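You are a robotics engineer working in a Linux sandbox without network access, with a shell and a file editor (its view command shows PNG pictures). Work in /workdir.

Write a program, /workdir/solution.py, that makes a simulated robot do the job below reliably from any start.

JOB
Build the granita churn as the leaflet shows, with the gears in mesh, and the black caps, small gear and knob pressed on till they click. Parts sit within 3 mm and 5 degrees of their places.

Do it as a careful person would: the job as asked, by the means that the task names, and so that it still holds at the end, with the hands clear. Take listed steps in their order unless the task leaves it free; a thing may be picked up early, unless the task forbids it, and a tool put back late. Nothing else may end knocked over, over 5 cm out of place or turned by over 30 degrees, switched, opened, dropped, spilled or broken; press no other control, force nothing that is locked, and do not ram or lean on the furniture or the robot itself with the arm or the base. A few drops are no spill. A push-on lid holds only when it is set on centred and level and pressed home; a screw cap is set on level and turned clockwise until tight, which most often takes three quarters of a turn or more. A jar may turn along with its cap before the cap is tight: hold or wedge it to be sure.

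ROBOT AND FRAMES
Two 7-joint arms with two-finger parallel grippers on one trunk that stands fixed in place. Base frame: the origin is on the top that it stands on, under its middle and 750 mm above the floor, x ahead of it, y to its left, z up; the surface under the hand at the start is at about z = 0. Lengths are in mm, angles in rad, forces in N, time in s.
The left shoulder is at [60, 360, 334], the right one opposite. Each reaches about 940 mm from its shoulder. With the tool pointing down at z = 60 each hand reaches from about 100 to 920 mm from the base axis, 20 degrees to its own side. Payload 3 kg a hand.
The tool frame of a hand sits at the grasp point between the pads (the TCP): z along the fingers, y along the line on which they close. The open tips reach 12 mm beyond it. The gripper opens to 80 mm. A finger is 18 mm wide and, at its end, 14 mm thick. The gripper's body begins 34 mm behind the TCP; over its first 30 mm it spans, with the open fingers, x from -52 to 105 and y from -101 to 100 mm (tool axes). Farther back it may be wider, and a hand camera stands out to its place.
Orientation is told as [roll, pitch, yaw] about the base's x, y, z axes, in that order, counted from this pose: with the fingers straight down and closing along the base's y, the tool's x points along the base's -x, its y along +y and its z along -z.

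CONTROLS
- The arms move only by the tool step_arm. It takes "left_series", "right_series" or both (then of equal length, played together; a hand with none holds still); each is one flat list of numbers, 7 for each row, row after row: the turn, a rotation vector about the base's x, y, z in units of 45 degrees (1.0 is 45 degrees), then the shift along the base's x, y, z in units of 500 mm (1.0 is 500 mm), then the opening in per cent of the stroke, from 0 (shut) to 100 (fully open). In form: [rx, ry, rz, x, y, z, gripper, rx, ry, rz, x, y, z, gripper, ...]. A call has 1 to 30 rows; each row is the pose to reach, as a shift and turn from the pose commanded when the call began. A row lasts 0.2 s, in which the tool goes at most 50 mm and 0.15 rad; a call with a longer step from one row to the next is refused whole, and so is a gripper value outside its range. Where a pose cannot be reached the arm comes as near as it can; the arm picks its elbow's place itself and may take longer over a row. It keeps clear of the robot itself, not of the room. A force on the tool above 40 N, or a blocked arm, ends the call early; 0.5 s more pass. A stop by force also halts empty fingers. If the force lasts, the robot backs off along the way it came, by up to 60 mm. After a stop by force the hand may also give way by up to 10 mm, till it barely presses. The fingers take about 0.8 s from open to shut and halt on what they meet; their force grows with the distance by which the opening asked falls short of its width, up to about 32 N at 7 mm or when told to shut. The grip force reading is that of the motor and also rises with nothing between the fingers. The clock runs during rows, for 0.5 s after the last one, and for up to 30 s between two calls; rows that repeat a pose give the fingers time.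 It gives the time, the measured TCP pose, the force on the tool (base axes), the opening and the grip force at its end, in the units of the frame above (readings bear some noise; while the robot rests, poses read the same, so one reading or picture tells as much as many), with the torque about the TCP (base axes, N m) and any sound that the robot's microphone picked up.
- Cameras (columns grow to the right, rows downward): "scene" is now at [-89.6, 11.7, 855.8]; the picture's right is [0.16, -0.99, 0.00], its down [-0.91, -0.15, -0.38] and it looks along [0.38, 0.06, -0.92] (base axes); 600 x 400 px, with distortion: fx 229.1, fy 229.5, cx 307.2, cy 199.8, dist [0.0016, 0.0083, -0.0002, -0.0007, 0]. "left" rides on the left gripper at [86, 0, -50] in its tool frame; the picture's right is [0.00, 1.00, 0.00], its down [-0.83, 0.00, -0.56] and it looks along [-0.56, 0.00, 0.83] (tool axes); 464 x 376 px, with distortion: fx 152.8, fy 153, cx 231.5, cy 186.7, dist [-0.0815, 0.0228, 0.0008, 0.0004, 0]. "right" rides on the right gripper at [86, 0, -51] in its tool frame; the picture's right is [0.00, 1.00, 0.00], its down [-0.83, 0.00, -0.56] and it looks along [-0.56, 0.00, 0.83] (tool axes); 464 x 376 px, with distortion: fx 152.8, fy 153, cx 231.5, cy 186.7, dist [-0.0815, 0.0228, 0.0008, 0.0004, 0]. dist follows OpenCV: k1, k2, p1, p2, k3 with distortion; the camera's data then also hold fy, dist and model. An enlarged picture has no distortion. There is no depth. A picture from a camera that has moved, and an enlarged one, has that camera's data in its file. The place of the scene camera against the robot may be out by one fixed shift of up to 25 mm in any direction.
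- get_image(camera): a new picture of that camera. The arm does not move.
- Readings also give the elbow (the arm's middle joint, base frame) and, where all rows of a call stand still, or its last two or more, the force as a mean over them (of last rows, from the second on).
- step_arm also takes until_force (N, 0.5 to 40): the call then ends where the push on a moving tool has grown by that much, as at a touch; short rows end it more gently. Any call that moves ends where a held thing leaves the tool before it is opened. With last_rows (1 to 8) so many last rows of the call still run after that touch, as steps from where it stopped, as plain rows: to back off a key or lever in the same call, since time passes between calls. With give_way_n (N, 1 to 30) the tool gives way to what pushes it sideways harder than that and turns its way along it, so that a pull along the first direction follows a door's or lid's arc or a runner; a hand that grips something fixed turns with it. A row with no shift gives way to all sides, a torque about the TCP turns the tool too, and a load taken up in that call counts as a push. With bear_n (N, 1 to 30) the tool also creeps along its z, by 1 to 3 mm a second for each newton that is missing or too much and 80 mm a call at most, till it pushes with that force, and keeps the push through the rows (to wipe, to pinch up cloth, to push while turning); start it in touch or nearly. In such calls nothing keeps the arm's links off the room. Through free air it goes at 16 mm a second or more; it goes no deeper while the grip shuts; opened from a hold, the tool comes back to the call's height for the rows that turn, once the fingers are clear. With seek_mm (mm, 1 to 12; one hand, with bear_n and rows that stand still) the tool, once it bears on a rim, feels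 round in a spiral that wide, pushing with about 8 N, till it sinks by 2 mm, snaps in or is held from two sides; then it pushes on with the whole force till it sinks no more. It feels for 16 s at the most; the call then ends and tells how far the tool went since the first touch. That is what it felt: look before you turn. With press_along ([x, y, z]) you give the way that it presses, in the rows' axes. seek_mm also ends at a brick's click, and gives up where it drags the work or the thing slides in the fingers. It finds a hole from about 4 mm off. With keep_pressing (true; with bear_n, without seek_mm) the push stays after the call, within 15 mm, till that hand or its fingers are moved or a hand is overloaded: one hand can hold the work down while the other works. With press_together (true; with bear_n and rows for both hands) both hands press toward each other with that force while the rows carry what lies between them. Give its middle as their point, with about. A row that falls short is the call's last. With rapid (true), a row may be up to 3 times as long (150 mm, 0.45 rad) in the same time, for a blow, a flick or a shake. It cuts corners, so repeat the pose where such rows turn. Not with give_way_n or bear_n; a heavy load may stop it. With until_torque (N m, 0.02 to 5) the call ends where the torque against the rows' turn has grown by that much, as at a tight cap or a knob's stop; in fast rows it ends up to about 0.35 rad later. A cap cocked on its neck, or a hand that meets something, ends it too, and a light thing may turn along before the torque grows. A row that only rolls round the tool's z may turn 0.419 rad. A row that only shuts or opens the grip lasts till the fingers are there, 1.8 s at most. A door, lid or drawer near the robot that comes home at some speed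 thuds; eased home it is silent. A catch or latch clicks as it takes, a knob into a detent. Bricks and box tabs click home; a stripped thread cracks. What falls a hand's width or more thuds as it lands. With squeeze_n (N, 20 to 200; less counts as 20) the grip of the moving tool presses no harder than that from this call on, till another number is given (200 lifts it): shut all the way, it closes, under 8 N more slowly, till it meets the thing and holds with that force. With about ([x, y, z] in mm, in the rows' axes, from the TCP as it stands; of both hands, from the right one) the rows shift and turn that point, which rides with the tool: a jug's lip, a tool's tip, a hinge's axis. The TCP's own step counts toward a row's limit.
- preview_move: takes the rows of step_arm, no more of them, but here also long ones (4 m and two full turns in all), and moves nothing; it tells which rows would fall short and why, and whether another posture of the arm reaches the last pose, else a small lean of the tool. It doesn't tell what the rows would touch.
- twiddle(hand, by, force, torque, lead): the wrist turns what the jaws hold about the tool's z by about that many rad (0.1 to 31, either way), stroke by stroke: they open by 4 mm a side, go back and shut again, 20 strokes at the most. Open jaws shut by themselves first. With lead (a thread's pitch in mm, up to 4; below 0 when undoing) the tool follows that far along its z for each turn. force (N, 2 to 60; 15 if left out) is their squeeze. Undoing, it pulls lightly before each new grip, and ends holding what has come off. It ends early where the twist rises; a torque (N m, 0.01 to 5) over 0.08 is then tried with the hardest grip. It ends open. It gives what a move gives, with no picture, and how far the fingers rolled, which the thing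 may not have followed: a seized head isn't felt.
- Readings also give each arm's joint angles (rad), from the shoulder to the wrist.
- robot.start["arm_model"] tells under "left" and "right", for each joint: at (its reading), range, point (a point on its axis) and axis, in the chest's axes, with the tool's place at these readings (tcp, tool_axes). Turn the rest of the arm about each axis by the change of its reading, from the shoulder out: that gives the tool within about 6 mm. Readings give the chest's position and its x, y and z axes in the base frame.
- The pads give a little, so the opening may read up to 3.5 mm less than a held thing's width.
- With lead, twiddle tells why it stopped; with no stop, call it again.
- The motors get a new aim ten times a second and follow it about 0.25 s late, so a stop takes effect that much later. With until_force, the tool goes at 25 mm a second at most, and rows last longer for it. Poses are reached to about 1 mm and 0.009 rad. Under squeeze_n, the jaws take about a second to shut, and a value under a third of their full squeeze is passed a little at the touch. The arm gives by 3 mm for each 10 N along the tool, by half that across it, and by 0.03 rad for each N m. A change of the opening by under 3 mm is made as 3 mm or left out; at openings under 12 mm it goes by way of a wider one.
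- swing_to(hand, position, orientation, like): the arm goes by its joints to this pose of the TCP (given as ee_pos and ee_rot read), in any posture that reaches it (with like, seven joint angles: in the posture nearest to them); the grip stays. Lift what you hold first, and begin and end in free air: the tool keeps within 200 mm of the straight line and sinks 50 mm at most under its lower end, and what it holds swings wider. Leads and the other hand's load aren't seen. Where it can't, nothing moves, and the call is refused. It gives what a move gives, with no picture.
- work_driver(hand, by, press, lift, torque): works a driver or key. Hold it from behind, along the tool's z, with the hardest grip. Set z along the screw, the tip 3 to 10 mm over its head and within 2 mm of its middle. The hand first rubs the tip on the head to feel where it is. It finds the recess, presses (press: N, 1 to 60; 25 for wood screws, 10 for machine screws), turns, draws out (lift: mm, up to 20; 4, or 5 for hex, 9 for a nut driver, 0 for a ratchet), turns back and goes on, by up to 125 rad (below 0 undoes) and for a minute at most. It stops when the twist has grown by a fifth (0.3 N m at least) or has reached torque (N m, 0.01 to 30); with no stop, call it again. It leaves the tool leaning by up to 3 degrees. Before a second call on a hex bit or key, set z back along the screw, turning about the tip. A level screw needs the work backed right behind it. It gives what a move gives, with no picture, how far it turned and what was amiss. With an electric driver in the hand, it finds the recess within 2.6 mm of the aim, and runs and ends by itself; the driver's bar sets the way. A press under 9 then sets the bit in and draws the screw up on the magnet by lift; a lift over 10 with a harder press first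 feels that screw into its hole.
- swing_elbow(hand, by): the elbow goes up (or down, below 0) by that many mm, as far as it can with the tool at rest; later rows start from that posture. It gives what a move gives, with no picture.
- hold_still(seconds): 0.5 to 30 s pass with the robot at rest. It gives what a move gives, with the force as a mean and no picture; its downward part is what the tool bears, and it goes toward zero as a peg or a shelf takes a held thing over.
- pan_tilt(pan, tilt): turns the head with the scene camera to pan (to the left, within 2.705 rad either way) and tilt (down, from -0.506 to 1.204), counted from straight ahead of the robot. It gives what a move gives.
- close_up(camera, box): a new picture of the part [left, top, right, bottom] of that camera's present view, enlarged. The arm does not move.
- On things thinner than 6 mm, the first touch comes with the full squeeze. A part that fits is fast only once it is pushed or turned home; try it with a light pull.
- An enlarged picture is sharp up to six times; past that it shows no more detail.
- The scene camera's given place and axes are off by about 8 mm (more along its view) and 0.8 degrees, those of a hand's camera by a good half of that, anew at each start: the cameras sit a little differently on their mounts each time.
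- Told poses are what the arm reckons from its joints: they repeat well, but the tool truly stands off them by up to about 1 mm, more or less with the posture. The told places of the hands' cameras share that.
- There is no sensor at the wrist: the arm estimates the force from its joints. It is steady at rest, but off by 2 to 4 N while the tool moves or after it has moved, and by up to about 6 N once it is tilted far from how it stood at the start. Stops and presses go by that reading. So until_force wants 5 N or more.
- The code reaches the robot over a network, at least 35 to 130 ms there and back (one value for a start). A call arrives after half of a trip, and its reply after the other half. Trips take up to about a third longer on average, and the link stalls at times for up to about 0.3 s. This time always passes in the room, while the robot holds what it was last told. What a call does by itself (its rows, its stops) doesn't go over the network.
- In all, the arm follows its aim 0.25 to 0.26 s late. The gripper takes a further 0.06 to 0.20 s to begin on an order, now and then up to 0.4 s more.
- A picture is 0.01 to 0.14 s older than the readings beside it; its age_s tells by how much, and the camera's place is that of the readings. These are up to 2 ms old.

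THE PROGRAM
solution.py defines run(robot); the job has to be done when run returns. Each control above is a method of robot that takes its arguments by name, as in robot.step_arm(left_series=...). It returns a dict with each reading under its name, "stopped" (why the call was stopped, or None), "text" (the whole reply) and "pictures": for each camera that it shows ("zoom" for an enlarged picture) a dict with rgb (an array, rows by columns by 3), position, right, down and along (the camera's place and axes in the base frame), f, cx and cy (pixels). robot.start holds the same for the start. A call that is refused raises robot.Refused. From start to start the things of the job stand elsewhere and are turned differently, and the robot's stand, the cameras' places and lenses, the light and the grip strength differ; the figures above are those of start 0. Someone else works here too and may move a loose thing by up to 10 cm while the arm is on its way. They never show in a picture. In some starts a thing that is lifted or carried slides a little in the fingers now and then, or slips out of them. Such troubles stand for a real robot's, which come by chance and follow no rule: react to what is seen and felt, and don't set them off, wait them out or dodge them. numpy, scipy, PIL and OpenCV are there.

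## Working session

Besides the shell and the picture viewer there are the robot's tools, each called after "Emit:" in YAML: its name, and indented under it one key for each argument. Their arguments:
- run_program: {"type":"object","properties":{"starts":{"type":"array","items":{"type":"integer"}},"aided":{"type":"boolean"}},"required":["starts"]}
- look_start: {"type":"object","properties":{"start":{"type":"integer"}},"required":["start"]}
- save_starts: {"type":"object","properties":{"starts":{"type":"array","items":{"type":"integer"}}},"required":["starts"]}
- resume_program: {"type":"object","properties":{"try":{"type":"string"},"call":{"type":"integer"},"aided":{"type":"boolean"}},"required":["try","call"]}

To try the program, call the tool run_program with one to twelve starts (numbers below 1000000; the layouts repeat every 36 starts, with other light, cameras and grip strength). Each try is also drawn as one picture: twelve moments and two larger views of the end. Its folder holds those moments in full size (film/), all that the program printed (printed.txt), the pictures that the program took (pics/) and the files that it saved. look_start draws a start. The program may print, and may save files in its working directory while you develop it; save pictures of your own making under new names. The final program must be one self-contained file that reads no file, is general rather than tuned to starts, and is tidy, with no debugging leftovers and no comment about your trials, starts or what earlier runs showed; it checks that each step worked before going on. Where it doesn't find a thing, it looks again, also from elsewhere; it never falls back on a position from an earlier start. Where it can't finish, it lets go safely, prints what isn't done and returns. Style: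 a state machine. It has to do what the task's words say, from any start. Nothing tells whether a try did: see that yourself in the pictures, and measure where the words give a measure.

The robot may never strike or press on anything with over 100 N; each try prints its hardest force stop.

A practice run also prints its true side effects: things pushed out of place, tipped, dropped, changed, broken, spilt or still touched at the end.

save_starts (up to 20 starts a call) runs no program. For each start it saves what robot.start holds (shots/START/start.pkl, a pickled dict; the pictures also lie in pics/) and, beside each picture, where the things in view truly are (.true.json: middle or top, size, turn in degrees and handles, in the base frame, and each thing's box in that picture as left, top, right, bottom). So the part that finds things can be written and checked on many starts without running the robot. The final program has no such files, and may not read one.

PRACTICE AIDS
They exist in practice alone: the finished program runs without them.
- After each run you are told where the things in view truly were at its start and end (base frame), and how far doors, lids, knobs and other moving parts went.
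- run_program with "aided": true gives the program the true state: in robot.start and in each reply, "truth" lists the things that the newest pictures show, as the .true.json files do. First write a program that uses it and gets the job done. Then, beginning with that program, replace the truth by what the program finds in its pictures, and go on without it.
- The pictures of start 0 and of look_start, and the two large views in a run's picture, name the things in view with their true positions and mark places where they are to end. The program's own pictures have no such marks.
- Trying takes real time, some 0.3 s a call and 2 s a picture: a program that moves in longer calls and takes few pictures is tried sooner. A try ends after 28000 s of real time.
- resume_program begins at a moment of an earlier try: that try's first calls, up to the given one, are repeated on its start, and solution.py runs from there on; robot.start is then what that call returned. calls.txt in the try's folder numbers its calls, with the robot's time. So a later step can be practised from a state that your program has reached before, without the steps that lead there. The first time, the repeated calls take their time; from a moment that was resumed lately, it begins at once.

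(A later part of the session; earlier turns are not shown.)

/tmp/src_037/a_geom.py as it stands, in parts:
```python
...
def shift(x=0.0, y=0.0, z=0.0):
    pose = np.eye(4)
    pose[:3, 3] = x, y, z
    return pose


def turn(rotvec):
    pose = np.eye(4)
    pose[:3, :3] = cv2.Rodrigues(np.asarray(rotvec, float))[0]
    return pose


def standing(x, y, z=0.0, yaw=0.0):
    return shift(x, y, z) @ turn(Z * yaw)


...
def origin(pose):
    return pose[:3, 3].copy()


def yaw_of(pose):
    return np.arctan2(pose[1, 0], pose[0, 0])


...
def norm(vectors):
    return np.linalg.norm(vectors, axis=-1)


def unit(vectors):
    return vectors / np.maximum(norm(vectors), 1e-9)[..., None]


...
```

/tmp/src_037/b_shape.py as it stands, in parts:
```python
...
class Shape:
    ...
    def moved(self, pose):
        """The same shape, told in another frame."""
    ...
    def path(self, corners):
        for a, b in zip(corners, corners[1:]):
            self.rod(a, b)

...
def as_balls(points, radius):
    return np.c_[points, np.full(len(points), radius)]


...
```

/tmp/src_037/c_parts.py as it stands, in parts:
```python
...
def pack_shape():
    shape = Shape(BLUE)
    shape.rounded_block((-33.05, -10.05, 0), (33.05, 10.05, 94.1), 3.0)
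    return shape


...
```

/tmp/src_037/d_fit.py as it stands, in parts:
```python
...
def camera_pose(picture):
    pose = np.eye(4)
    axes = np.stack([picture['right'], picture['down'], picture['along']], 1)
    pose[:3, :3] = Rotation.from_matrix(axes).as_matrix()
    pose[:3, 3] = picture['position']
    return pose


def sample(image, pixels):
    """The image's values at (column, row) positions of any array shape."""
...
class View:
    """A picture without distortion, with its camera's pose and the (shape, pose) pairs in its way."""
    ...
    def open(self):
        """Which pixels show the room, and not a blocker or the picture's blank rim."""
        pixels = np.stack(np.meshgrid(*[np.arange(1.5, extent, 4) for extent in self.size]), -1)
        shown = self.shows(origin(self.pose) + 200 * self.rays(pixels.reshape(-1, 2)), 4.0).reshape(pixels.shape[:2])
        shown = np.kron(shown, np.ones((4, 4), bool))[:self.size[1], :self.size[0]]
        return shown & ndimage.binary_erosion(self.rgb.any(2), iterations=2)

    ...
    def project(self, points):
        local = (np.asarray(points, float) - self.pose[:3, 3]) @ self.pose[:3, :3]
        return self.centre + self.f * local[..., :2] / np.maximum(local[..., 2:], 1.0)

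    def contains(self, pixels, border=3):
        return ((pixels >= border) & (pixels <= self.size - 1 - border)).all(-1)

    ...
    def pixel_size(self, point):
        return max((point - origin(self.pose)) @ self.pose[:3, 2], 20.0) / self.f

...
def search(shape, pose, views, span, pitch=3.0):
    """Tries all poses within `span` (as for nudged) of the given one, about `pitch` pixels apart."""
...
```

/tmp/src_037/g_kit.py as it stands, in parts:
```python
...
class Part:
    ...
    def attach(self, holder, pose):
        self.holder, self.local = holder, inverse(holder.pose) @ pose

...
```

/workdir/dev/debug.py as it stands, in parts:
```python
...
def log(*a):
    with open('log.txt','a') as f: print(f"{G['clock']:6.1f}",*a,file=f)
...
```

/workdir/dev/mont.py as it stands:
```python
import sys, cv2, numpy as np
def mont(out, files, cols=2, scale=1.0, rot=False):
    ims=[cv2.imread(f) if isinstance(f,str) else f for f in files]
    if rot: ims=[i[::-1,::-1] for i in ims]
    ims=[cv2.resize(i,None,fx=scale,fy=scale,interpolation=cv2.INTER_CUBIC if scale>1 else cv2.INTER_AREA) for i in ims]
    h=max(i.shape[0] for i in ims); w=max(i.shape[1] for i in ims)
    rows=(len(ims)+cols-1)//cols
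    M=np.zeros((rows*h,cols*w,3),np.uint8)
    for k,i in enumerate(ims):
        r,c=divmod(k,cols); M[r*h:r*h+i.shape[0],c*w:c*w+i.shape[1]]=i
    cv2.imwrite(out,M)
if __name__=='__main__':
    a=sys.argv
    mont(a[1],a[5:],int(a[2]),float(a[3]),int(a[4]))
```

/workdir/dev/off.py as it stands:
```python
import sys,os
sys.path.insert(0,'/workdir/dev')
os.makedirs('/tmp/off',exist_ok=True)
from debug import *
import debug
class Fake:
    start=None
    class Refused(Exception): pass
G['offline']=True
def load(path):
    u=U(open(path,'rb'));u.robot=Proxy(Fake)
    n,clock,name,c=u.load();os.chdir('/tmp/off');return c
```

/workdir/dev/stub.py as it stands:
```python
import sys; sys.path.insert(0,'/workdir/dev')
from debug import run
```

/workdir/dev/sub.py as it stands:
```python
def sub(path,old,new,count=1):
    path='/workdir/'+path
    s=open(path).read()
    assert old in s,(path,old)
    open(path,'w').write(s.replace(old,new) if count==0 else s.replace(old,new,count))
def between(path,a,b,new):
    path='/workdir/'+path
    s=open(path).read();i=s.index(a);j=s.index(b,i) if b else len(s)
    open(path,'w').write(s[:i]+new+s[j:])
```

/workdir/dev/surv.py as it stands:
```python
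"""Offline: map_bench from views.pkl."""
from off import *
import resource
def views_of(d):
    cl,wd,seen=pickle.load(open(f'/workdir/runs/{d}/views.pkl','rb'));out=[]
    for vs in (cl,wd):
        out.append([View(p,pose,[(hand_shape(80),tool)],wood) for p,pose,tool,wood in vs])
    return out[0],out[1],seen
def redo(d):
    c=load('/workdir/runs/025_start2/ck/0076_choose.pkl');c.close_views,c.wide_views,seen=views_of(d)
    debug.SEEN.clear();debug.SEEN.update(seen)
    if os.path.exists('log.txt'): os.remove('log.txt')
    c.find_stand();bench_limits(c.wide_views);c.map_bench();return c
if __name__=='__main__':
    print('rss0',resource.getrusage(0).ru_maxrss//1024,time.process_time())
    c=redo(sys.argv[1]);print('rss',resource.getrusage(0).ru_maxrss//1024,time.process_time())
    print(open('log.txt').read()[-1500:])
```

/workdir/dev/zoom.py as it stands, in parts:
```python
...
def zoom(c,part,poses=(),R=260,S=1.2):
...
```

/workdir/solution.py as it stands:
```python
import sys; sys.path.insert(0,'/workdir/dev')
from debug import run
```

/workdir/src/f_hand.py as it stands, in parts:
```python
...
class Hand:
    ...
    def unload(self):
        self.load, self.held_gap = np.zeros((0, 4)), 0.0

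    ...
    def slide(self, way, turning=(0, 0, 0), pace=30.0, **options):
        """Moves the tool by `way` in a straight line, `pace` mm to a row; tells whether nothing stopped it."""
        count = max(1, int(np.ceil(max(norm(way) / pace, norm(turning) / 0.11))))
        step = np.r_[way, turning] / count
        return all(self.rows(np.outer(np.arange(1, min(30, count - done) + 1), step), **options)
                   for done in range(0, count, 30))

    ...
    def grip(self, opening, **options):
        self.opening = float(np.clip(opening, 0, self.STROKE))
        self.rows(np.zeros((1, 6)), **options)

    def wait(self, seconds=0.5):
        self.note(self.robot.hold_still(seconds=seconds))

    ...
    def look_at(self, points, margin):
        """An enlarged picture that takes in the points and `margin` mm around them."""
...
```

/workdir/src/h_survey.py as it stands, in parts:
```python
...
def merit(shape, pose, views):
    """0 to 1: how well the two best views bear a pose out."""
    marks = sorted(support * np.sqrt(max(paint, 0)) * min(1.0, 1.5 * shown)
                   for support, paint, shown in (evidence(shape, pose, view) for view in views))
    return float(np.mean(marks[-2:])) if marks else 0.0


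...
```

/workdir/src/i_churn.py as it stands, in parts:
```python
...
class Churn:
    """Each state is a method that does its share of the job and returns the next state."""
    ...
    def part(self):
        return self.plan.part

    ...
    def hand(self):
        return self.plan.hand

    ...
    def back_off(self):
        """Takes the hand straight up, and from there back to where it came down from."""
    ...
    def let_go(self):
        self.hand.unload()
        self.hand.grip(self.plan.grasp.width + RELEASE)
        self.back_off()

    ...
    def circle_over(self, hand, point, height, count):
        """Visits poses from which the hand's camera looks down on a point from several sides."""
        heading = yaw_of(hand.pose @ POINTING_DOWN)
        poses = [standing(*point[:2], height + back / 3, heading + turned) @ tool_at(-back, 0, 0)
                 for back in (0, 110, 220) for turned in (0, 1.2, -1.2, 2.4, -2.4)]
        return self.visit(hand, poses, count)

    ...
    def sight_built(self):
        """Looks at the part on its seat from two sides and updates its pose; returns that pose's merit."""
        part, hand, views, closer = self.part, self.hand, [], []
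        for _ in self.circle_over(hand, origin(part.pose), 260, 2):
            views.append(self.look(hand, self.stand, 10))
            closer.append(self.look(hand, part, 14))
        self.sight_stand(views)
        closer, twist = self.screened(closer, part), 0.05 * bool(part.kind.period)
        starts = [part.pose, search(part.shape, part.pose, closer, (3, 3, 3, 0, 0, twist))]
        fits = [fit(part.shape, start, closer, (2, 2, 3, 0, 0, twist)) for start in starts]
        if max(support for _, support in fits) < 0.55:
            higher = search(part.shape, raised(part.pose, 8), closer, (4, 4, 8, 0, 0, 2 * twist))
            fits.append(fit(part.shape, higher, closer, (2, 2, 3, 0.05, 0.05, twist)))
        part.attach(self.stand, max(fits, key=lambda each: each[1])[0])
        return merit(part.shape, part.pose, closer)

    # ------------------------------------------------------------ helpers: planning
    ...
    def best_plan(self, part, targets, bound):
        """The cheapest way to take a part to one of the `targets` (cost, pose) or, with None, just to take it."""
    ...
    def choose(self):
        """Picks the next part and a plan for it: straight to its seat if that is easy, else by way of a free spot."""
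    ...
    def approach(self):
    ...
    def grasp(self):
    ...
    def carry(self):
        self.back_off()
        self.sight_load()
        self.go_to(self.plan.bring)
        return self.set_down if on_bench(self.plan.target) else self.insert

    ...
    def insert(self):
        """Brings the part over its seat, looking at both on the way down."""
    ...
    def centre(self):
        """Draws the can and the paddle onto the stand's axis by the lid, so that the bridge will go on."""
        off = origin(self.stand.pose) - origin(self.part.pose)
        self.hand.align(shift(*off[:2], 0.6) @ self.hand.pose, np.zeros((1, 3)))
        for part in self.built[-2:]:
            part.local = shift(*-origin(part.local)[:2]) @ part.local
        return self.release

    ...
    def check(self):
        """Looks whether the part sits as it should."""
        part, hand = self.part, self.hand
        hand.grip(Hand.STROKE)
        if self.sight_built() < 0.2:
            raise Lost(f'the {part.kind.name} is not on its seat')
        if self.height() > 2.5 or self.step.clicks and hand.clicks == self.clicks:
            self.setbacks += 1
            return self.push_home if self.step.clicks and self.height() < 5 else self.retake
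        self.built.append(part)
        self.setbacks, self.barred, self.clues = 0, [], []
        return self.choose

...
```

```bash
cd /workdir && cat > /tmp/t.py <<'E'
import glob,re,ast,collections
import numpy as np
need={'stand':1,'chiller pack':4,'cap':2}
D=collections.defaultdict(list)
for run in sorted(glob.glob('/workdir/runs/03[5-9]*')+glob.glob('/workdir/runs/040*')):
    seen=set()
    for l in open(run+'/log.txt'):
        if 'STATE choose' in l: break
        m=re.search(r'cand ([a-z ]+) (\[.*\])',l)
        if m and m[1] not in seen:
            seen.add(m[1]);c=eval(m[2].replace('np.float64',''));n=need.get(m[1],1)
            if len(c)>n: D[m[1]].append((c[n-1][0],c[n][0],run[-8:]))
for k,v in D.items():
    print(k,'lowest true',sorted((a,r) for a,b,r in v)[:3],'highest false',sorted((b,r) for a,b,r in v)[-2:],'min margin',sorted((round(a-b,2),r) for a,b,r in v)[:3])
E
python3 /tmp/t.py; grep -h " settle " runs/03[6-9]*/log.txt runs/040*/log.txt | awk '{print $NF}' | sort -n | head -30 | tr '\n' ' '
```

```text
stand lowest true [(0.56, '_start65'), (0.57, '_start42'), (0.57, '_start69')] highest false [(0.32, '_start91'), (0.34, '_start52')] min margin [(0.28, '_start69'), (0.29, '_start65'), (0.29, '_start77')]
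chiller pack lowest true [(0.56, '_start93'), (0.65, '_start42'), (0.66, '_start73')] highest false [(0.53, '_start91'), (0.54, '_start93')] min margin [(0.02, '_start93'), (0.32, '_start91'), (0.33, '_start73')]
can lowest true [(0.68, '_start82'), (0.71, 'start103'), (0.72, '_start82')] highest false [(0.54, '_start93'), (0.57, '_start48')] min margin [(0.19, '_start93'), (0.23, '_start48'), (0.23, '_start93')]
paddle lowest true [(0.72, '_start42'), (0.73, '_start82'), (0.73, '_start89')] highest false [(0.45, '_start51'), (0.45, '_start77')] min margin [(0.34, '_start89'), (0.35, '_start51'), (0.36, '_start42')]
lid lowest true [(0.86, 'start103'), (0.89, '_start42'), (0.89, '_start81')] highest false [(0.51, '_start52'), (0.55, '_start91')] min margin [(0.43, '_start91'), (0.43, 'start103'), (0.46, '_start52')]
bridge lowest true [(0.78, '_start73'), (0.79, 'start103'), (0.83, '_start81')] highest false [(0.56, '_start91'), (0.6, 'start105')] min margin [(0.26, 'start103'), (0.29, '_start73'), (0.33, '_start52')]
large gear lowest true [(0.69, '_start42'), (0.69, '_start82'), (0.7, '_start82')] highest false [(0.56, '_start52'), (0.56, '_start73')] min margin [(0.17, 'start103'), (0.23, '_start90'), (0.27, '_start52')]
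cap lowest true [(0.55, 'start103'), (0.59, '_start90'), (0.68, '_start42')] highest false [(0.57, '_start67'), (0.57, '_start77')] min margin [(0.11, '_start90'), (0.12, 'start103'), (0.19, '_start82')]
small gear lowest true [(0.64, '_start91'), (0.67, '_start91'), (0.72, '_start40')] highest false [(0.55, '_start93'), (0.61, '_start93')] min margin [(0.2, '_start93'), (0.24, '_start93'), (0.33, '_start42')]
knob lowest true [(0.62, '_start90'), (0.75, '_start93'), (0.77, '_start82')] highest false [(0.62, '_start70'), (0.62, 'start105')] min margin [(0.15, '_start90'), (0.17, '_start93'), (0.2, '_start70')]
0.0 0.0 0.0 0.0 0.0 0.18 0.2 0.22 0.23 0.23 0.24 0.24 0.26 0.26 0.27 0.27 0.31 0.37 0.39 0.4 0.42 0.43 0.43 0.45 0.46 0.46 0.47 0.48 0.48 0.48 
```

```bash
cd /workdir && cat > /tmp/e.py <<'E'
import sys;sys.path.insert(0,'/workdir/dev')
from sub import *
sub('src/i_churn.py','''        """Looks at the part on its seat from two sides and updates its pose; returns that pose's merit."""''','''        """Looks at the part on its seat from two sides and updates its pose; tells whether it is there."""''')
sub('src/i_churn.py','''        part.attach(self.stand, max(fits, key=lambda each: each[1])[0])
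        return merit(part.shape, part.pose, closer)
''','''        pose, support = max(fits, key=lambda each: each[1])
        part.attach(self.stand, pose)
        return support > 0.75 or merit(part.shape, pose, closer) > 0.2
''')
sub('src/i_churn.py','if self.sight_built() < 0.2:','if not self.sight_built():')
E
python3 /tmp/e.py; cat > dev/build.sh <<'E'
#!/bin/bash
cd /workdir && cat src/*.py > solution.py && python3 -c "import ast;ast.parse(open('solution.py').read())" && wc -l solution.py
E
chmod +x dev/build.sh; dev/build.sh
```

```text
2223 solution.py
```

Emit:
run_program:
  starts: [123,128,130,131,132,133,134]

```text
start 123: the program ran to its end; ended at 848 s after 658 calls; force stops 0; side effects: none; picture: runs/041_start123/film.png
truly, at the start (base frame, mm): churn stand middle [350.0, 25.0, 82.0], turned -87.0 degrees; chiller pack middle [497.0, 270.0, 47.0], turned 121.0 degrees; chiller pack middle [390.0, 309.0, 47.0], turned -179.0 degrees; chiller pack middle [343.0, 385.0, 47.0], turned 17.0 degrees; chiller pack middle [260.0, 308.0, 47.0], turned 107.0 degrees; freezing can middle [415.0, 190.0, 53.0], turned -90.0 degrees; churn paddle middle [123.0, -25.0, 75.0], turned 83.0 degrees; can lid middle [279.0, 190.0, 14.0], turned 6.0 degrees; gear bridge middle [232.0, -147.0, 13.0], turned -162.0 degrees; large gear middle [52.0, -166.0, 13.0], turned 158.0 degrees; locking cap middle [379.0, -148.0, 9.0], turned 165.0 degrees; locking cap middle [474.0, -260.0, 9.0], turned 170.0 degrees; small gear middle [454.0, -199.0, 11.0], turned 120.0 degrees; crank knob middle [170.0, 169.0, 9.0], turned 16.0 degrees; leaflet middle [627.0, -50.0, 133.0], turned -91.0 degrees; press spindle middle [425.0, 435.0, 31.0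], turned -90.0 degrees
truly, at the end (base frame, mm): churn stand middle [350.0, 25.0, 82.0], turned -87.0 degrees; chiller pack middle [294.0, 21.0, 59.0], turned 93.0 degrees; chiller pack middle [352.0, -32.0, 59.0], turned -177.0 degrees; chiller pack middle [347.0, 81.0, 59.0], turned 3.0 degrees; chiller pack middle [406.0, 27.0, 59.0], turned 93.0 degrees; freezing can middle [350.0, 26.0, 65.0], turned -86.0 degrees; churn paddle middle [350.0, 25.0, 91.0], turned -180.0 degrees; can lid middle [350.0, 25.0, 124.0], turned -6.0 degrees; gear bridge middle [351.0, 26.0, 153.0], turned -87.0 degrees; large gear middle [353.0, -11.0, 164.0], turned 34.0 degrees; locking cap middle [346.0, 110.0, 159.0], turned 153.0 degrees; locking cap middle [354.0, -60.0, 159.0], turned -91.0 degrees; small gear middle [350.0, 25.0, 162.0], turned -140.0 degrees; crank knob middle [362.0, -24.0, 180.0], turned 5.0 degrees
lower: the left hand has lost its load
grasp: the cap is not where it was
approach: the cap is not where it was
approach: the cap is not where it was
approach: the cap is not where it was
approach: the cap is not where it was
The churn is built.

start 128: the program ran to its end; ended at 747 s after 653 calls; force stops 0; side effects: none; picture: runs/041_start128/film.png
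truly, at the start (base frame, mm): churn stand middle [392.0, 24.0, 82.0], turned 171.0 degrees; chiller pack middle [412.0, 347.0, 47.0], turned 124.0 degrees; chiller pack middle [244.0, 217.0, 47.0], turned -46.0 degrees; chiller pack middle [298.0, 336.0, 47.0], turned 67.0 degrees; chiller pack middle [229.0, 336.0, 47.0], turned 57.0 degrees; freezing can middle [368.0, 222.0, 53.0], turned -143.0 degrees; churn paddle middle [388.0, -192.0, 75.0], turned 156.0 degrees; can lid middle [110.0, -20.0, 14.0], turned 169.0 degrees; gear bridge middle [248.0, 43.0, 13.0], turned -90.0 degrees; large gear middle [335.0, -322.0, 13.0], turned -80.0 degrees; locking cap middle [446.0, -276.0, 9.0], turned 80.0 degrees; locking cap middle [86.0, -106.0, 9.0], turned -141.0 degrees; small gear middle [283.0, -230.0, 11.0], turned -6.0 degrees; crank knob middle [402.0, -99.0, 9.0], turned 35.0 degrees; leaflet middle [623.0, 65.0, 133.0], turned -93.0 degrees
truly, at the end (base frame, mm): churn stand middle [392.0, 24.0, 82.0], turned 171.0 degrees; chiller pack middle [401.0, 80.0, 59.0], turned -9.0 degrees; chiller pack middle [382.0, -31.0, 59.0], turned 171.0 degrees; chiller pack middle [335.0, 33.0, 59.0], turned 81.0 degrees; chiller pack middle [447.0, 15.0, 59.0], turned 81.0 degrees; freezing can middle [391.0, 25.0, 65.0], turned 173.0 degrees; churn paddle middle [392.0, 24.0, 91.0], turned -100.0 degrees; can lid middle [392.0, 24.0, 124.0], turned 99.0 degrees; gear bridge middle [391.0, 24.0, 153.0], turned 171.0 degrees; large gear middle [354.0, 30.0, 164.0], turned 168.0 degrees; locking cap middle [308.0, 37.0, 159.0], turned 71.0 degrees; locking cap middle [475.0, 10.0, 159.0], turned 14.0 degrees; small gear middle [392.0, 24.0, 162.0], turned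 -30.0 degrees; crank knob middle [357.0, 45.0, 180.0], turned -59.0 degrees
The churn is built.

start 130: the program ran to its end; ended at 586 s after 436 calls; force stops 0; side effects: none; picture: runs/041_start130/film.png
truly, at the start (base frame, mm): churn stand middle [389.0, 13.0, 82.0], turned 13.0 degrees; chiller pack middle [466.0, 162.0, 47.0], turned 179.0 degrees; chiller pack middle [270.0, 346.0, 47.0], turned 49.0 degrees; chiller pack middle [414.0, 241.0, 47.0], turned -105.0 degrees; chiller pack middle [301.0, 190.0, 47.0], turned 43.0 degrees; freezing can middle [131.0, 16.0, 53.0], turned 160.0 degrees; churn paddle middle [428.0, -170.0, 75.0], turned 179.0 degrees; can lid middle [100.0, 175.0, 14.0], turned 109.0 degrees; gear bridge middle [234.0, 30.0, 13.0], turned -97.0 degrees; large gear middle [309.0, -293.0, 13.0], turned -106.0 degrees; locking cap middle [348.0, -188.0, 9.0], turned 163.0 degrees; locking cap middle [179.0, -193.0, 9.0], turned 43.0 degrees; small gear middle [261.0, -211.0, 11.0], turned -165.0 degrees; crank knob middle [456.0, -332.0, 9.0], turned 132.0 degrees; leaflet middle [623.0, 39.0, 133.0], turned -89.0 degrees
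truly, at the end (base frame, mm): churn stand middle [389.0, 13.0, 82.0], turned 13.0 degrees; chiller pack middle [401.0, -42.0, 59.0], turned 12.0 degrees; chiller pack middle [183.0, 147.0, 10.0], turned 176.0 degrees; chiller pack middle [444.0, 26.0, 59.0], turned 103.0 degrees; chiller pack middle [377.0, 68.0, 59.0], turned -168.0 degrees; freezing can middle [131.0, 16.0, 53.0], turned 160.0 degrees; churn paddle middle [428.0, -170.0, 75.0], turned 179.0 degrees; can lid middle [100.0, 175.0, 14.0], turned 109.0 degrees; gear bridge middle [235.0, 29.0, 13.0], turned -97.0 degrees; large gear middle [309.0, -293.0, 13.0], turned -106.0 degrees; locking cap middle [348.0, -188.0, 9.0], turned 163.0 degrees; locking cap middle [179.0, -193.0, 9.0], turned 43.0 degrees; small gear middle [261.0, -211.0, 11.0], turned -165.0 degrees; crank knob middle [456.0, -332.0, 9.0], turned 132.0 degrees
carry: the right hand has lost its load
seek: the chiller pack is not to be seen
seek: the chiller pack is not to be seen
seek: the chiller pack is not to be seen
seek: the chiller pack is not to be seen
seek: the chiller pack is not to be seen
Not done: chiller pack, can, paddle, lid, bridge, cap, cap, small gear, large gear, knob

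start 131: the program ran to its end; ended at 693 s after 625 calls; force stops 0; side effects: none; picture: runs/041_start131/film.png
truly, at the start (base frame, mm): churn stand middle [383.0, -69.0, 82.0], turned -92.0 degrees; chiller pack middle [294.0, 271.0, 47.0], turned -109.0 degrees; chiller pack middle [498.0, 48.0, 47.0], turned -108.0 degrees; chiller pack middle [317.0, 159.0, 47.0], turned -104.0 degrees; chiller pack middle [442.0, 266.0, 47.0], turned -166.0 degrees; freezing can middle [415.0, 90.0, 53.0], turned -90.0 degrees; churn paddle middle [415.0, -252.0, 75.0], turned -97.0 degrees; can lid middle [148.0, 186.0, 14.0], turned -50.0 degrees; gear bridge middle [190.0, -63.0, 13.0], turned -66.0 degrees; large gear middle [272.0, -305.0, 13.0], turned -111.0 degrees; locking cap middle [424.0, -457.0, 9.0], turned -113.0 degrees; locking cap middle [276.0, -235.0, 9.0], turned 42.0 degrees; small gear middle [285.0, -396.0, 11.0], turned -59.0 degrees; crank knob middle [327.0, -448.0, 9.0], turned -3.0 degrees; leaflet middle [632.0, -80.0, 133.0], turned -90.0 degrees; granita pot middle [280.0, -665.0, 28.0], turned -90.0 degrees
truly, at the end (base frame, mm): churn stand middle [383.0, -69.0, 82.0], turned -92.0 degrees; chiller pack middle [439.0, -71.0, 59.0], turned -92.0 degrees; chiller pack middle [385.0, -14.0, 59.0], turned 178.0 degrees; chiller pack middle [328.0, -67.0, 59.0], turned -92.0 degrees; chiller pack middle [383.0, -126.0, 59.0], turned 178.0 degrees; freezing can middle [384.0, -70.0, 65.0], turned 13.0 degrees; churn paddle middle [385.0, -70.0, 91.0], turned -3.0 degrees; can lid middle [385.0, -70.0, 124.0], turned -7.0 degrees; gear bridge middle [385.0, -70.0, 153.0], turned -92.0 degrees; large gear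 middle [384.0, -107.0, 164.0], turned -99.0 degrees; locking cap middle [386.0, 16.0, 159.0], turned -71.0 degrees; locking cap middle [381.0, -154.0, 159.0], turned 85.0 degrees; small gear middle [385.0, -70.0, 162.0], turned 9.0 degrees; crank knob middle [368.0, -104.0, 180.0], turned 35.0 degrees
lower: the right hand has lost its load
The churn is built.

start 132: the program ran to its end; ended at 738 s after 631 calls; force stops 0; side effects: none; picture: runs/041_start132/film.png
truly, at the start (base frame, mm): churn stand middle [390.0, -150.0, 82.0], turned -91.0 degrees; chiller pack middle [175.0, 17.0, 47.0], turned -134.0 degrees; chiller pack middle [96.0, 83.0, 47.0], turned -90.0 degrees; chiller pack middle [490.0, 165.0, 47.0], turned -20.0 degrees; chiller pack middle [273.0, 155.0, 47.0], turned -139.0 degrees; freezing can middle [440.0, 14.0, 53.0], turned -96.0 degrees; churn paddle middle [438.0, -327.0, 75.0], turned 59.0 degrees; can lid middle [278.0, 32.0, 14.0], turned -66.0 degrees; gear bridge middle [261.0, -178.0, 13.0], turned 82.0 degrees; large gear middle [236.0, -347.0, 13.0], turned 30.0 degrees; locking cap middle [193.0, -274.0, 9.0], turned -40.0 degrees; locking cap middle [312.0, -383.0, 9.0], turned 146.0 degrees; small gear middle [165.0, -122.0, 11.0], turned 176.0 degrees; crank knob middle [416.0, -436.0, 9.0], turned -121.0 degrees; leaflet middle [632.0, -130.0, 133.0], turned -90.0 degrees; press spindle middle [425.0, 285.0, 31.0], turned -90.0 degrees
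truly, at the end (base frame, mm): churn stand middle [391.0, -150.0, 82.0], turned -91.0 degrees; chiller pack middle [448.0, -151.0, 59.0], turned -91.0 degrees; chiller pack middle [393.0, -94.0, 59.0], turned 179.0 degrees; chiller pack middle [335.0, -149.0, 59.0], turned 89.0 degrees; chiller pack middle [391.0, -207.0, 59.0], turned -1.0 degrees; freezing can middle [392.0, -151.0, 65.0], turned -52.0 degrees; churn paddle middle [391.0, -150.0, 91.0], turned -91.0 degrees; can lid middle [391.0, -151.0, 124.0], turned -127.0 degrees; gear bridge middle [392.0, -150.0, 153.0], turned -91.0 degrees; large gear middle [391.0, -186.0, 164.0], turned -81.0 degrees; locking cap middle [393.0, -65.0, 159.0], turned 24.0 degrees; locking cap middle [390.0, -235.0, 159.0], turned -156.0 degrees; small gear middle [391.0, -150.0, 162.0], turned -48.0 degrees; crank knob middle [376.0, -188.0, 180.0], turned 5.0 degrees
grasp: the can is not where it was
The churn is built.

start 133: the program ran to its end; ended at 1028 s after 842 calls; force stops 0; side effects: none; picture: runs/041_start133/film.png
truly, at the start (base frame, mm): churn stand middle [408.0, 42.0, 82.0], turned -12.0 degrees; chiller pack middle [358.0, 337.0, 47.0], turned 38.0 degrees; chiller pack middle [520.0, 278.0, 47.0], turned 153.0 degrees; chiller pack middle [535.0, 381.0, 47.0], turned -95.0 degrees; chiller pack middle [186.0, 68.0, 47.0], turned -9.0 degrees; freezing can middle [415.0, 190.0, 53.0], turned -90.0 degrees; churn paddle middle [471.0, -128.0, 75.0], turned -73.0 degrees; can lid middle [227.0, 238.0, 14.0], turned -13.0 degrees; gear bridge middle [188.0, -115.0, 13.0], turned 14.0 degrees; large gear middle [238.0, -253.0, 13.0], turned -158.0 degrees; locking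 cap middle [262.0, -189.0, 9.0], turned 172.0 degrees; locking cap middle [355.0, -238.0, 9.0], turned -62.0 degrees; small gear middle [177.0, -32.0, 11.0], turned 54.0 degrees; crank knob middle [332.0, -313.0, 9.0], turned 134.0 degrees; leaflet middle [632.0, 20.0, 133.0], turned -90.0 degrees; handwheel middle [515.0, 460.0, 9.0], turned -90.0 degrees
truly, at the end (base frame, mm): churn stand middle [408.0, 42.0, 82.0], turned -12.0 degrees; chiller pack middle [353.0, 55.0, 59.0], turned 78.0 degrees; chiller pack middle [419.0, 98.0, 59.0], turned 169.0 degrees; chiller pack middle [397.0, -12.0, 59.0], turned -12.0 degrees; chiller pack middle [464.0, 31.0, 59.0], turned -101.0 degrees; freezing can middle [409.0, 43.0, 65.0], turned -87.0 degrees; churn paddle middle [409.0, 43.0, 91.0], turned -116.0 degrees; can lid middle [408.0, 43.0, 124.0], turned -99.0 degrees; gear bridge middle [409.0, 43.0, 153.0], turned -12.0 degrees; large gear middle [445.0, 36.0, 164.0], turned -9.0 degrees; locking cap middle [325.0, 60.0, 159.0], turned -50.0 degrees; locking cap middle [491.0, 26.0, 159.0], turned -14.0 degrees; small gear middle [409.0, 43.0, 162.0], turned 47.0 degrees; crank knob middle [442.0, 20.0, 180.0], turned 87.0 degrees
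calibrate: the cameras could not be calibrated on the stand
calibrate: the cameras could not be calibrated on the stand
calibrate: the cameras could not be calibrated on the stand
grasp: the lid is not where it was
The churn is built.

start 134: the program ran to its end; ended at 776 s after 646 calls; force stops 0; side effects: none; picture: runs/041_start134/film.png
truly, at the start (base frame, mm): churn stand middle [369.0, 20.0, 82.0], turned -90.0 degrees; chiller pack middle [255.0, 24.0, 47.0], turned 89.0 degrees; chiller pack middle [257.0, 328.0, 47.0], turned -33.0 degrees; chiller pack middle [470.0, 332.0, 47.0], turned 87.0 degrees; chiller pack middle [489.0, 38.0, 47.0], turned 112.0 degrees; freezing can middle [373.0, 228.0, 53.0], turned -22.0 degrees; churn paddle middle [340.0, -164.0, 75.0], turned -2.0 degrees; can lid middle [175.0, 238.0, 14.0], turned 173.0 degrees; gear bridge middle [149.0, -12.0, 13.0], turned -111.0 degrees; large gear middle [144.0, -176.0, 13.0], turned -4.0 degrees; locking cap middle [287.0, -234.0, 9.0], turned -95.0 degrees; locking cap middle [199.0, -345.0, 9.0], turned 5.0 degrees; small gear middle [476.0, -226.0, 11.0], turned -73.0 degrees; crank knob middle [394.0, -262.0, 9.0], turned 3.0 degrees; leaflet middle [630.0, 54.0, 133.0], turned -90.0 degrees; press spindle middle [425.0, 435.0, 31.0], turned -90.0 degrees
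truly, at the end (base frame, mm): churn stand middle [369.0, 20.0, 82.0], turned -90.0 degrees; chiller pack middle [371.0, -36.0, 59.0], turned -1.0 degrees; chiller pack middle [371.0, 76.0, 59.0], turned -180.0 degrees; chiller pack middle [313.0, 21.0, 59.0], turned -90.0 degrees; chiller pack middle [426.0, 21.0, 59.0], turned -88.0 degrees; freezing can middle [370.0, 20.0, 65.0], turned -36.0 degrees; churn paddle middle [370.0, 20.0, 91.0], turned 90.0 degrees; can lid middle [370.0, 20.0, 124.0], turned -81.0 degrees; gear bridge middle [370.0, 20.0, 153.0], turned -90.0 degrees; large gear middle [369.0, -17.0, 164.0], turned -94.0 degrees; locking cap middle [370.0, -65.0, 159.0], turned -94.0 degrees; locking cap middle [370.0, 105.0, 159.0], turned 126.0 degrees; small gear middle [370.0, 20.0, 162.0], turned 162.0 degrees; crank knob middle [354.0, -16.0, 180.0], turned -39.0 degrees
The churn is built.
```

```bash
cd /workdir
cat > /tmp/t.py <<'E'
import sys,json,glob,re
sys.path.insert(0,'/workdir/dev')
from lib import *
out=[]
for f in sorted(glob.glob('/workdir/runs/041_start130/pics/*zoom.png')):
    d=json.load(open(f[:-4]+'.json'));d['rgb']=cv2.imread(f)[...,::-1].copy()
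    v=View(d,camera_pose(d));p=np.array([183,147,10.])
    n=int(re.findall(r'/(\d+)_',f)[-1])
    if n>60 and v.contains(v.project(p),40): out.append((round(v.pixel_size(p),2),n,f,v.project(p)))
out.sort(key=lambda x:x[0]);print([(a,b) for a,b,_,_ in out[:12]])
ims=[]
for s,n,f,p in out[:6]:
    im=cv2.imread(f);ims.append(cv2.resize(cv2.getRectSubPix(im,(int(160/s),int(160/s)),tuple(map(float,p))),(320,320),interpolation=cv2.INTER_CUBIC))
cv2.imwrite('/tmp/a.png',np.vstack([np.hstack(ims[:3]),np.hstack(ims[3:6])]))
E
python3 /tmp/t.py
```

```text
[(np.float64(0.87), 296), (np.float64(0.9), 341), (np.float64(0.98), 251), (np.float64(0.99), 154), (np.float64(1.03), 433), (np.float64(1.04), 389), (np.float64(1.07), 174), (np.float64(1.08), 351), (np.float64(1.12), 112), (np.float64(1.12), 302), (np.float64(1.13), 204), (np.float64(1.13), 391)]
```

View /tmp/a.png

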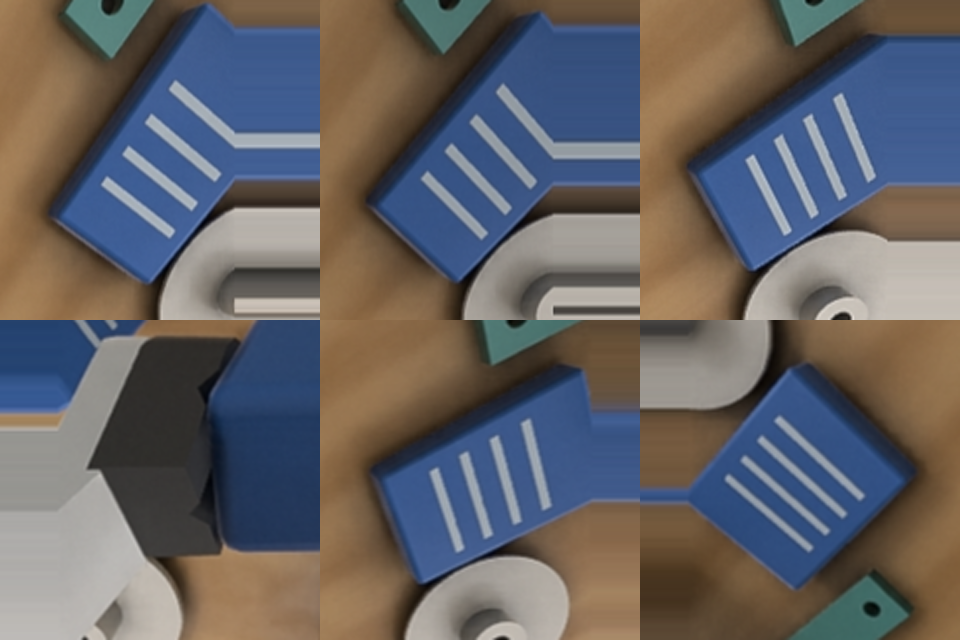

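```bash
cd /workdir && sed -n '176,200p' runs/041_start130/calls.txt | tr '\n' ';'; echo; ls runs/041_start130 runs/041_start130/film; cat > /tmp/t.py <<'E'
import sys,json,glob,re
sys.path.insert(0,'/workdir/dev')
from lib import *
sh=pack_shape()
ims=[]
flat=shift(-47,0,10.05)@turn(Y*PI/2)@turn(Z*PI/2)
for n in (433,389,154,174):
    f=f'/workdir/runs/041_start130/pics/{n:03d}_zoom.png'
    d=json.load(open(f[:-4]+'.json'));d['rgb']=cv2.imread(f)[...,::-1].copy()
    v=View(d,camera_pose(d))
    best=max((fit(sh.moved(flat),search(sh.moved(flat),standing(183,147,0,a),[v],(10,10,0,0,0,.3)),[v],(5,5,0,0,0,.2)) for a in np.arange(0,PI,.4)),key=lambda e:e[1])
    g=np.stack(np.meshgrid(np.arange(-55,55,.5),np.arange(-40,40,.5),[20.1]),-1)[:,:,0]
    im=sample(v.rgb,v.project(carry(best[0],g)));ims.append(im)
    pr=im[60:100].mean(0)[:,0];pr=pr[24:-24];b=pr>(pr.max()+pr.min())/2
    print(n,round(best[1],2),np.degrees(yaw_of(best[0])).round(),(np.flatnonzero(np.diff(b))*.5-43+.25))
    pr=im[:,:,0].astype(float)[:,24:-24][:,b].mean(1)[20:-20];print(np.flatnonzero(np.diff(pr>(pr.max()+pr.min())/2))*.5-30)
cv2.imwrite('/tmp/a.png',np.hstack(ims)[...,::-1])
E
python3 /tmp/t.py; cat src/b_shape.py
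```

```text
176 226.3 s close_up;177 227.8 s step_arm;178 227.9 s close_up;179 228.3 s close_up;180 229.2 s step_arm;181 230.0 s step_arm;182 230.8 s step_arm;183 231.7 s step_arm;184 233.9 s step_arm;185 237.7 s step_arm;186 240.0 s step_arm;187 241.7 s step_arm;188 243.9 s step_arm;189 245.6 s step_arm;190 247.2 s step_arm;191 249.6 s swing_to;192 249.7 s close_up;193 249.8 s close_up;194 251.6 s swing_to;195 253.5 s swing_to;196 253.6 s close_up;197 253.7 s close_up;198 259.9 s swing_to;199 263.7 s swing_to;200 263.8 s preview_move;
runs/041_start130:
calls.txt
film
film.png
pics
printed.txt
solution.py

runs/041_start130/film:
00_0s.png
01_25s.png
02_50s.png
03_77s.png
04_127s.png
05_158s.png
06_207s.png
07_260s.png
08_324s.png
09_401s.png
10_495s.png
11_586s.png
433 0.89 86.0 [-21.25 -17.25  -7.25  -2.75   7.25  11.25  21.25  25.75]
[-24.   23.5]
389 0.99 86.0 [-21.25 -16.75  -7.25  -2.75   7.25  11.25  21.25  25.25]
[-24.  24.]
154 0.43 12.0 [-30.75]
[5.]
174 0.22 129.0 [23.75]
[7.5]

# ---------------------------------------------------------------- shapes

class Shape:
    """A rigid thing: rods and rings give its edges in a picture, convex solids give its bulk.

    Its `paint` holds for the solids that are added before bare() is called.
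    """

    def __init__(self, paint=None):
        self.rods, self.rings, self.solids = [], [], []
        self.paint, self.painted = paint, np.inf

    def bare(self):
        self.painted = len(self.solids)

    def moved(self, pose):
        """The same shape, told in another frame."""
        shape, axes = Shape(self.paint), pose[:3, :3]
        shape.painted = self.painted
        shape.rods = [(carry(pose, a), carry(pose, b), *radii) for a, b, *radii in self.rods]
        shape.rings = [(carry(pose, centre), radius, axes @ own) for centre, radius, own in self.rings]
        shape.solids = [(normals @ axes.T, offsets + normals @ axes.T @ origin(pose)) for normals, offsets in self.solids]
        return shape

    def rod(self, a, b, radius_a=0.0, radius_b=None):
        """A cone's two outlines; with no radius, a crease."""
        self.rods.append((np.array(a, float), np.array(b, float), radius_a,
                          radius_a if radius_b is None else radius_b))

    def path(self, corners):
        for a, b in zip(corners, corners[1:]):
            self.rod(a, b)

    def ring(self, centre, radius):
        self.rings.append((np.array(centre, float), radius, np.eye(3)))

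    def block(self, low, high, pose=np.eye(4)):
        normals = np.vstack([np.eye(3), -np.eye(3)]) @ pose[:3, :3].T
        offsets = np.r_[np.maximum(low, high), -np.minimum(low, high)]
        self.solids.append((normals, offsets + normals @ origin(pose)))

    def hull(self, corners):
        planes = np.unique(ConvexHull(corners).equations.round(5), axis=0)
        self.solids.append((planes[:, :3], -planes[:, 3]))

    def rounded_block(self, low, high, radius):
        """A block with rounded edges, and its outline."""
        low, high = np.minimum(low, high) + radius, np.maximum(low, high) - radius
        corners = np.array(list(itertools.product(*zip(low, high))))
        for a, b in itertools.combinations(corners, 2):
            if np.count_nonzero(a != b) == 1:
                self.rod(a, b, radius)
        normals = unit(np.array([n for n in itertools.product((-1.0, 0, 1), repeat=3) if any(n)]))
        self.solids.append((normals, (normals @ corners.T).max(1) + 0.92 * radius))

    def cone(self, x, y, radius_a, z_a, radius_b, z_b):
        around = circle(20)
        normals = np.vstack([unit(around * (z_b - z_a) + Z * (radius_a - radius_b)), Z, -Z])
        rim = np.array([x, y, z_a]) + around * radius_a * 0.987
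        self.solids.append((normals, np.r_[(normals[:-2] * rim).sum(1), z_b, -z_a]))

    def turned(self, profile, x=0.0, y=0.0, plain=()):
        """A body of revolution from (radius, z) pairs, bottom first; `plain` pairs show no crease."""
        for index, (radius, z) in enumerate(profile):
            if index not in plain:
                self.ring((x, y, z), radius)
        for (radius_a, z_a), (radius_b, z_b) in zip(profile, profile[1:]):
            if z_b > z_a:
                self.rod((x, y, z_a), (x, y, z_b), radius_a, radius_b)
                self.cone(x, y, radius_a, z_a, radius_b, z_b)

    def edges(self, eye, spacing):
        """Points on the edges as seen from `eye`, hidden or not, and the edges' directions."""
        points, directions = [np.zeros((0, 3))], [np.zeros((0, 3))]
        for a, b, radius_a, radius_b in self.rods:
            length = np.linalg.norm(b - a)
            lines = [(a, b)] if radius_a == radius_b == 0 else outlines(a, b, radius_a, radius_b, eye)
            count = max(1, round(length / spacing))
            for start, end in lines:
                points.append(start + np.outer((np.arange(count) + 0.5) / count, end - start))
                directions.append(np.tile(unit(end - start), (count, 1)))
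        for centre, radius, axes in self.rings:
            around = circle(max(8, round(2 * PI * radius / spacing)), 0.1) @ axes.T
            points.append(centre + radius * around)
            directions.append(np.cross(axes[:, 2], around))
        return np.vstack(points), np.vstack(directions)

    def hits(self, points, eye, margin):
        """For each solid, grown by `margin`: the share of the way from `eye` to each point at which it is met."""
        rays, shares = points - eye, []
        for normals, offsets in self.solids:
            speed = normals @ rays.T
            when = (offsets + margin - normals @ eye)[:, None] / np.where(np.abs(speed) < 1e-9, 1e-9, speed)
            enter = np.where(speed < 0, when, 0).max(0)
            leave = np.where(speed >= 0, when, np.inf).min(0)
            shares.append(np.where((0 < enter) & (enter < leave), enter, np.inf))
        return np.array(shares).reshape(len(self.solids), len(points))

    def hides(self, points, eye, margin=-0.15):
        return (self.hits(points, eye, margin) < 1).any(0)

    def shows_paint(self, points, eye):
        """Whether the line of sight through each point first meets a painted solid."""
        shares = self.hits(points, eye, 0.0)
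        return np.isfinite(shares.min(0)) & (shares.argmin(0) < self.painted)

    def skin(self):
        """Points all over the shape's surface, a few millimetres apart."""
        eyes = 1e4 * np.vstack([np.eye(3), -np.eye(3)]) + 1.0
        outline = np.vstack([self.edges(eye, 3.0)[0] for eye in eyes[:2]])
        low, high = outline.min(0), outline.max(0)
        points = [outline]
        for axis, eye in zip(itertools.cycle(range(3)), eyes):
            spans = [[low[i]] if i == axis else np.arange(low[i] + 1, high[i], 5.0) for i in range(3)]
            grid = np.stack(np.meshgrid(*spans), -1).reshape(-1, 3)
            share = self.hits(grid, eye, 0.0).min(0)
            met = np.isfinite(share)
            points.append(eye + (grid[met] - eye) * share[met, None])
        return thinned(np.vstack(points), 3.0)

    def distance(self, points):
        """A lower bound of each point's distance from the shape; below 0 inside it."""
        return np.min([(normals @ points.T - offsets[:, None]).max(0) for normals, offsets in self.solids], 0)


def thinned(points, cell):
    return points[np.unique(np.round(points / cell).astype(int), axis=0, return_index=True)[1]]


def as_balls(points, radius):
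    return np.c_[points, np.full(len(points), radius)]


def outlines(a, b, radius_a, radius_b, eye):
    """The two lines along which a cone is seen edge-on."""
    length = np.linalg.norm(b - a)
    axis = (b - a) / length
    height = (eye - a) @ axis
    across = eye - a - height * axis
    cosine = (radius_a + (radius_b - radius_a) * height / length) / max(np.linalg.norm(across), 1e-9)
    if abs(cosine) >= 1:
        return []
    across = unit(across)
    sideways = np.cross(axis, across) * np.sqrt(1 - cosine ** 2)
    return [(a + radius_a * out, b + radius_b * out)
            for out in (across * cosine + sideways, across * cosine - sideways)]
```

```bash
cd /workdir && cat > /tmp/t.py <<'E'
import sys,json,glob,re
sys.path.insert(0,'/workdir/dev')
from surv import *
ims=[]
for run in ('040_start82','039_start72','039_start74'):
    cl,wd,seen=views_of(run)
    c=load(sorted(glob.glob(f'/workdir/runs/{run}/ck/*choose.pkl'))[0])
    res=[]
    for p in c.parts:
        if p.kind is PACK:
            for v in cl:
                for s in (1,-1):
                    P=carry(p.pose,[(x,s*10,z) for x in(-33,33) for z in (0,94)])
                    if v.contains(v.project(P)).all():
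                        f=unit(origin(v.pose)-P.mean(0))@p.pose[:3,1]*s
                        res.append((f/v.pixel_size(P.mean(0)),p,v,s))
    res.sort(key=lambda e:-e[0])
    for f,p,v,s in res[:2]:
        pose=fit(p.shape,p.pose,[v],(2,2,2,0,0,.02))[0]
        g=np.stack(np.meshgrid(np.arange(-40,40,.5),[s*10.05],np.arange(102,-8,-.5),indexing='ij'),-1)[:,0].transpose(1,0,2)
        im=sample(v.rgb,v.project(carry(pose,g)));ims.append(im)
        pr=im[:,60:100].mean(1)[24:-24,0];b=pr>(pr.max()+pr.min())/2
        print(run,round(f,2),90-np.flatnonzero(np.diff(b))*.5-.25)
cv2.imwrite('/tmp/a.png',np.hstack(ims)[...,::-1])
E
python3 /tmp/t.py
```

```text
040_start82 0.36 [70.25 63.25 56.25 49.25 42.75 34.75 28.25 21.25]
040_start82 0.3 [69.75 61.25 55.75 47.25 41.25 33.75 25.75 20.75]
039_start72 0.37 [67.75 61.25 53.25 47.25 38.75 33.75]
039_start72 0.32 [68.75 61.25 54.25 47.25 39.25 34.25]
039_start74 0.4 [67.75 61.25 53.75 46.75 39.75 32.75 25.25 18.75]
039_start74 0.33 [67.75 62.25 53.75 48.25 38.75 34.75 24.25 21.25]
```

View /tmp/a.png

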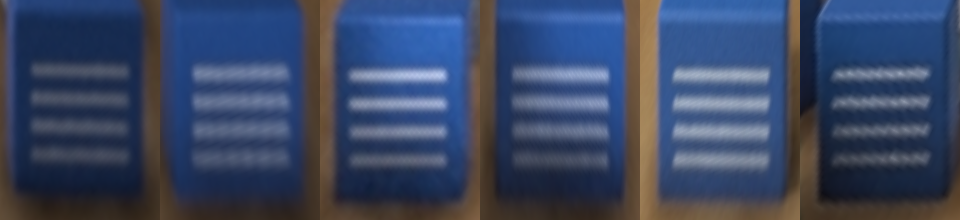

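```bash
cd /workdir
cat > dev/drops.py <<'E'
"""Experiment: drop every part, record how it lands."""
from debug import *
import debug
def choose(self):
    dice=np.random.default_rng(int(abs(self.stand.pose[0,3])*1000));out=[]
    for part in [p for p in self.parts[1:]][::-1]:
        try:
            plan=self.best_plan(part,None,EASY)
            if not plan: continue
            self.plan=plan;part.local=plan.part_pose
            if self.approach()!=self.grasp: continue
            self.grasp();hand=self.hand;h=dice.uniform(30,130)
            hand.slide(Z*(h-15),turning=np.r_[dice.normal(size=2)*.07,0])
            hand.unload();hand.opening=min(80,plan.grasp.width+12)
            hand.slide(np.r_[dice.normal(size=2)*12,40],pace=15)
            was=origin(part.pose);self.parts.remove(part);hand.wait(2);self.back_off();hand.grip(80)
            views=[hand.look_at(was*(1,1,0),170) for _ in self.circle_over(hand,was,300,3)]
            key={'chiller pack':'pack','can':'freezing','cap':'locking'}.get(part.kind.name,part.kind.name)
            t=[x for x in G['truth'] if 'centre' in x and key in x['name']]
            t=min(t,key=lambda x:norm(np.array(x['centre'][:2])-was[:2])) if t else None
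            log('DROP',part.kind.name,round(h),t and (t['centre'],'tilt',t['tilt'],'away',round(norm(np.array(t['centre'][:2])-was[:2]))))
            out.append((part.kind.name,was,t,[(dict(rgb=v.rgb,f=v.f,cx=v.centre[0],cy=v.centre[1]),v.pose,v.tool,v.wood) for v in views]))
            pickle.dump(out,open('drops.pkl','wb'))
            if t: self.clutter=np.vstack([self.clutter,as_balls(np.array([t['centre']],float),part.kind.rests[0].radius)])
        except (Trouble,self.robot.Refused) as e:
            log('TROUBLE',e)
            try: self.let_go()
            except Exception: pass
    return None
Churn.choose=choose
E
printf "import sys; sys.path.insert(0,'/workdir/dev')\nfrom drops import run\n" > solution.py
```

```text
(no output)
```

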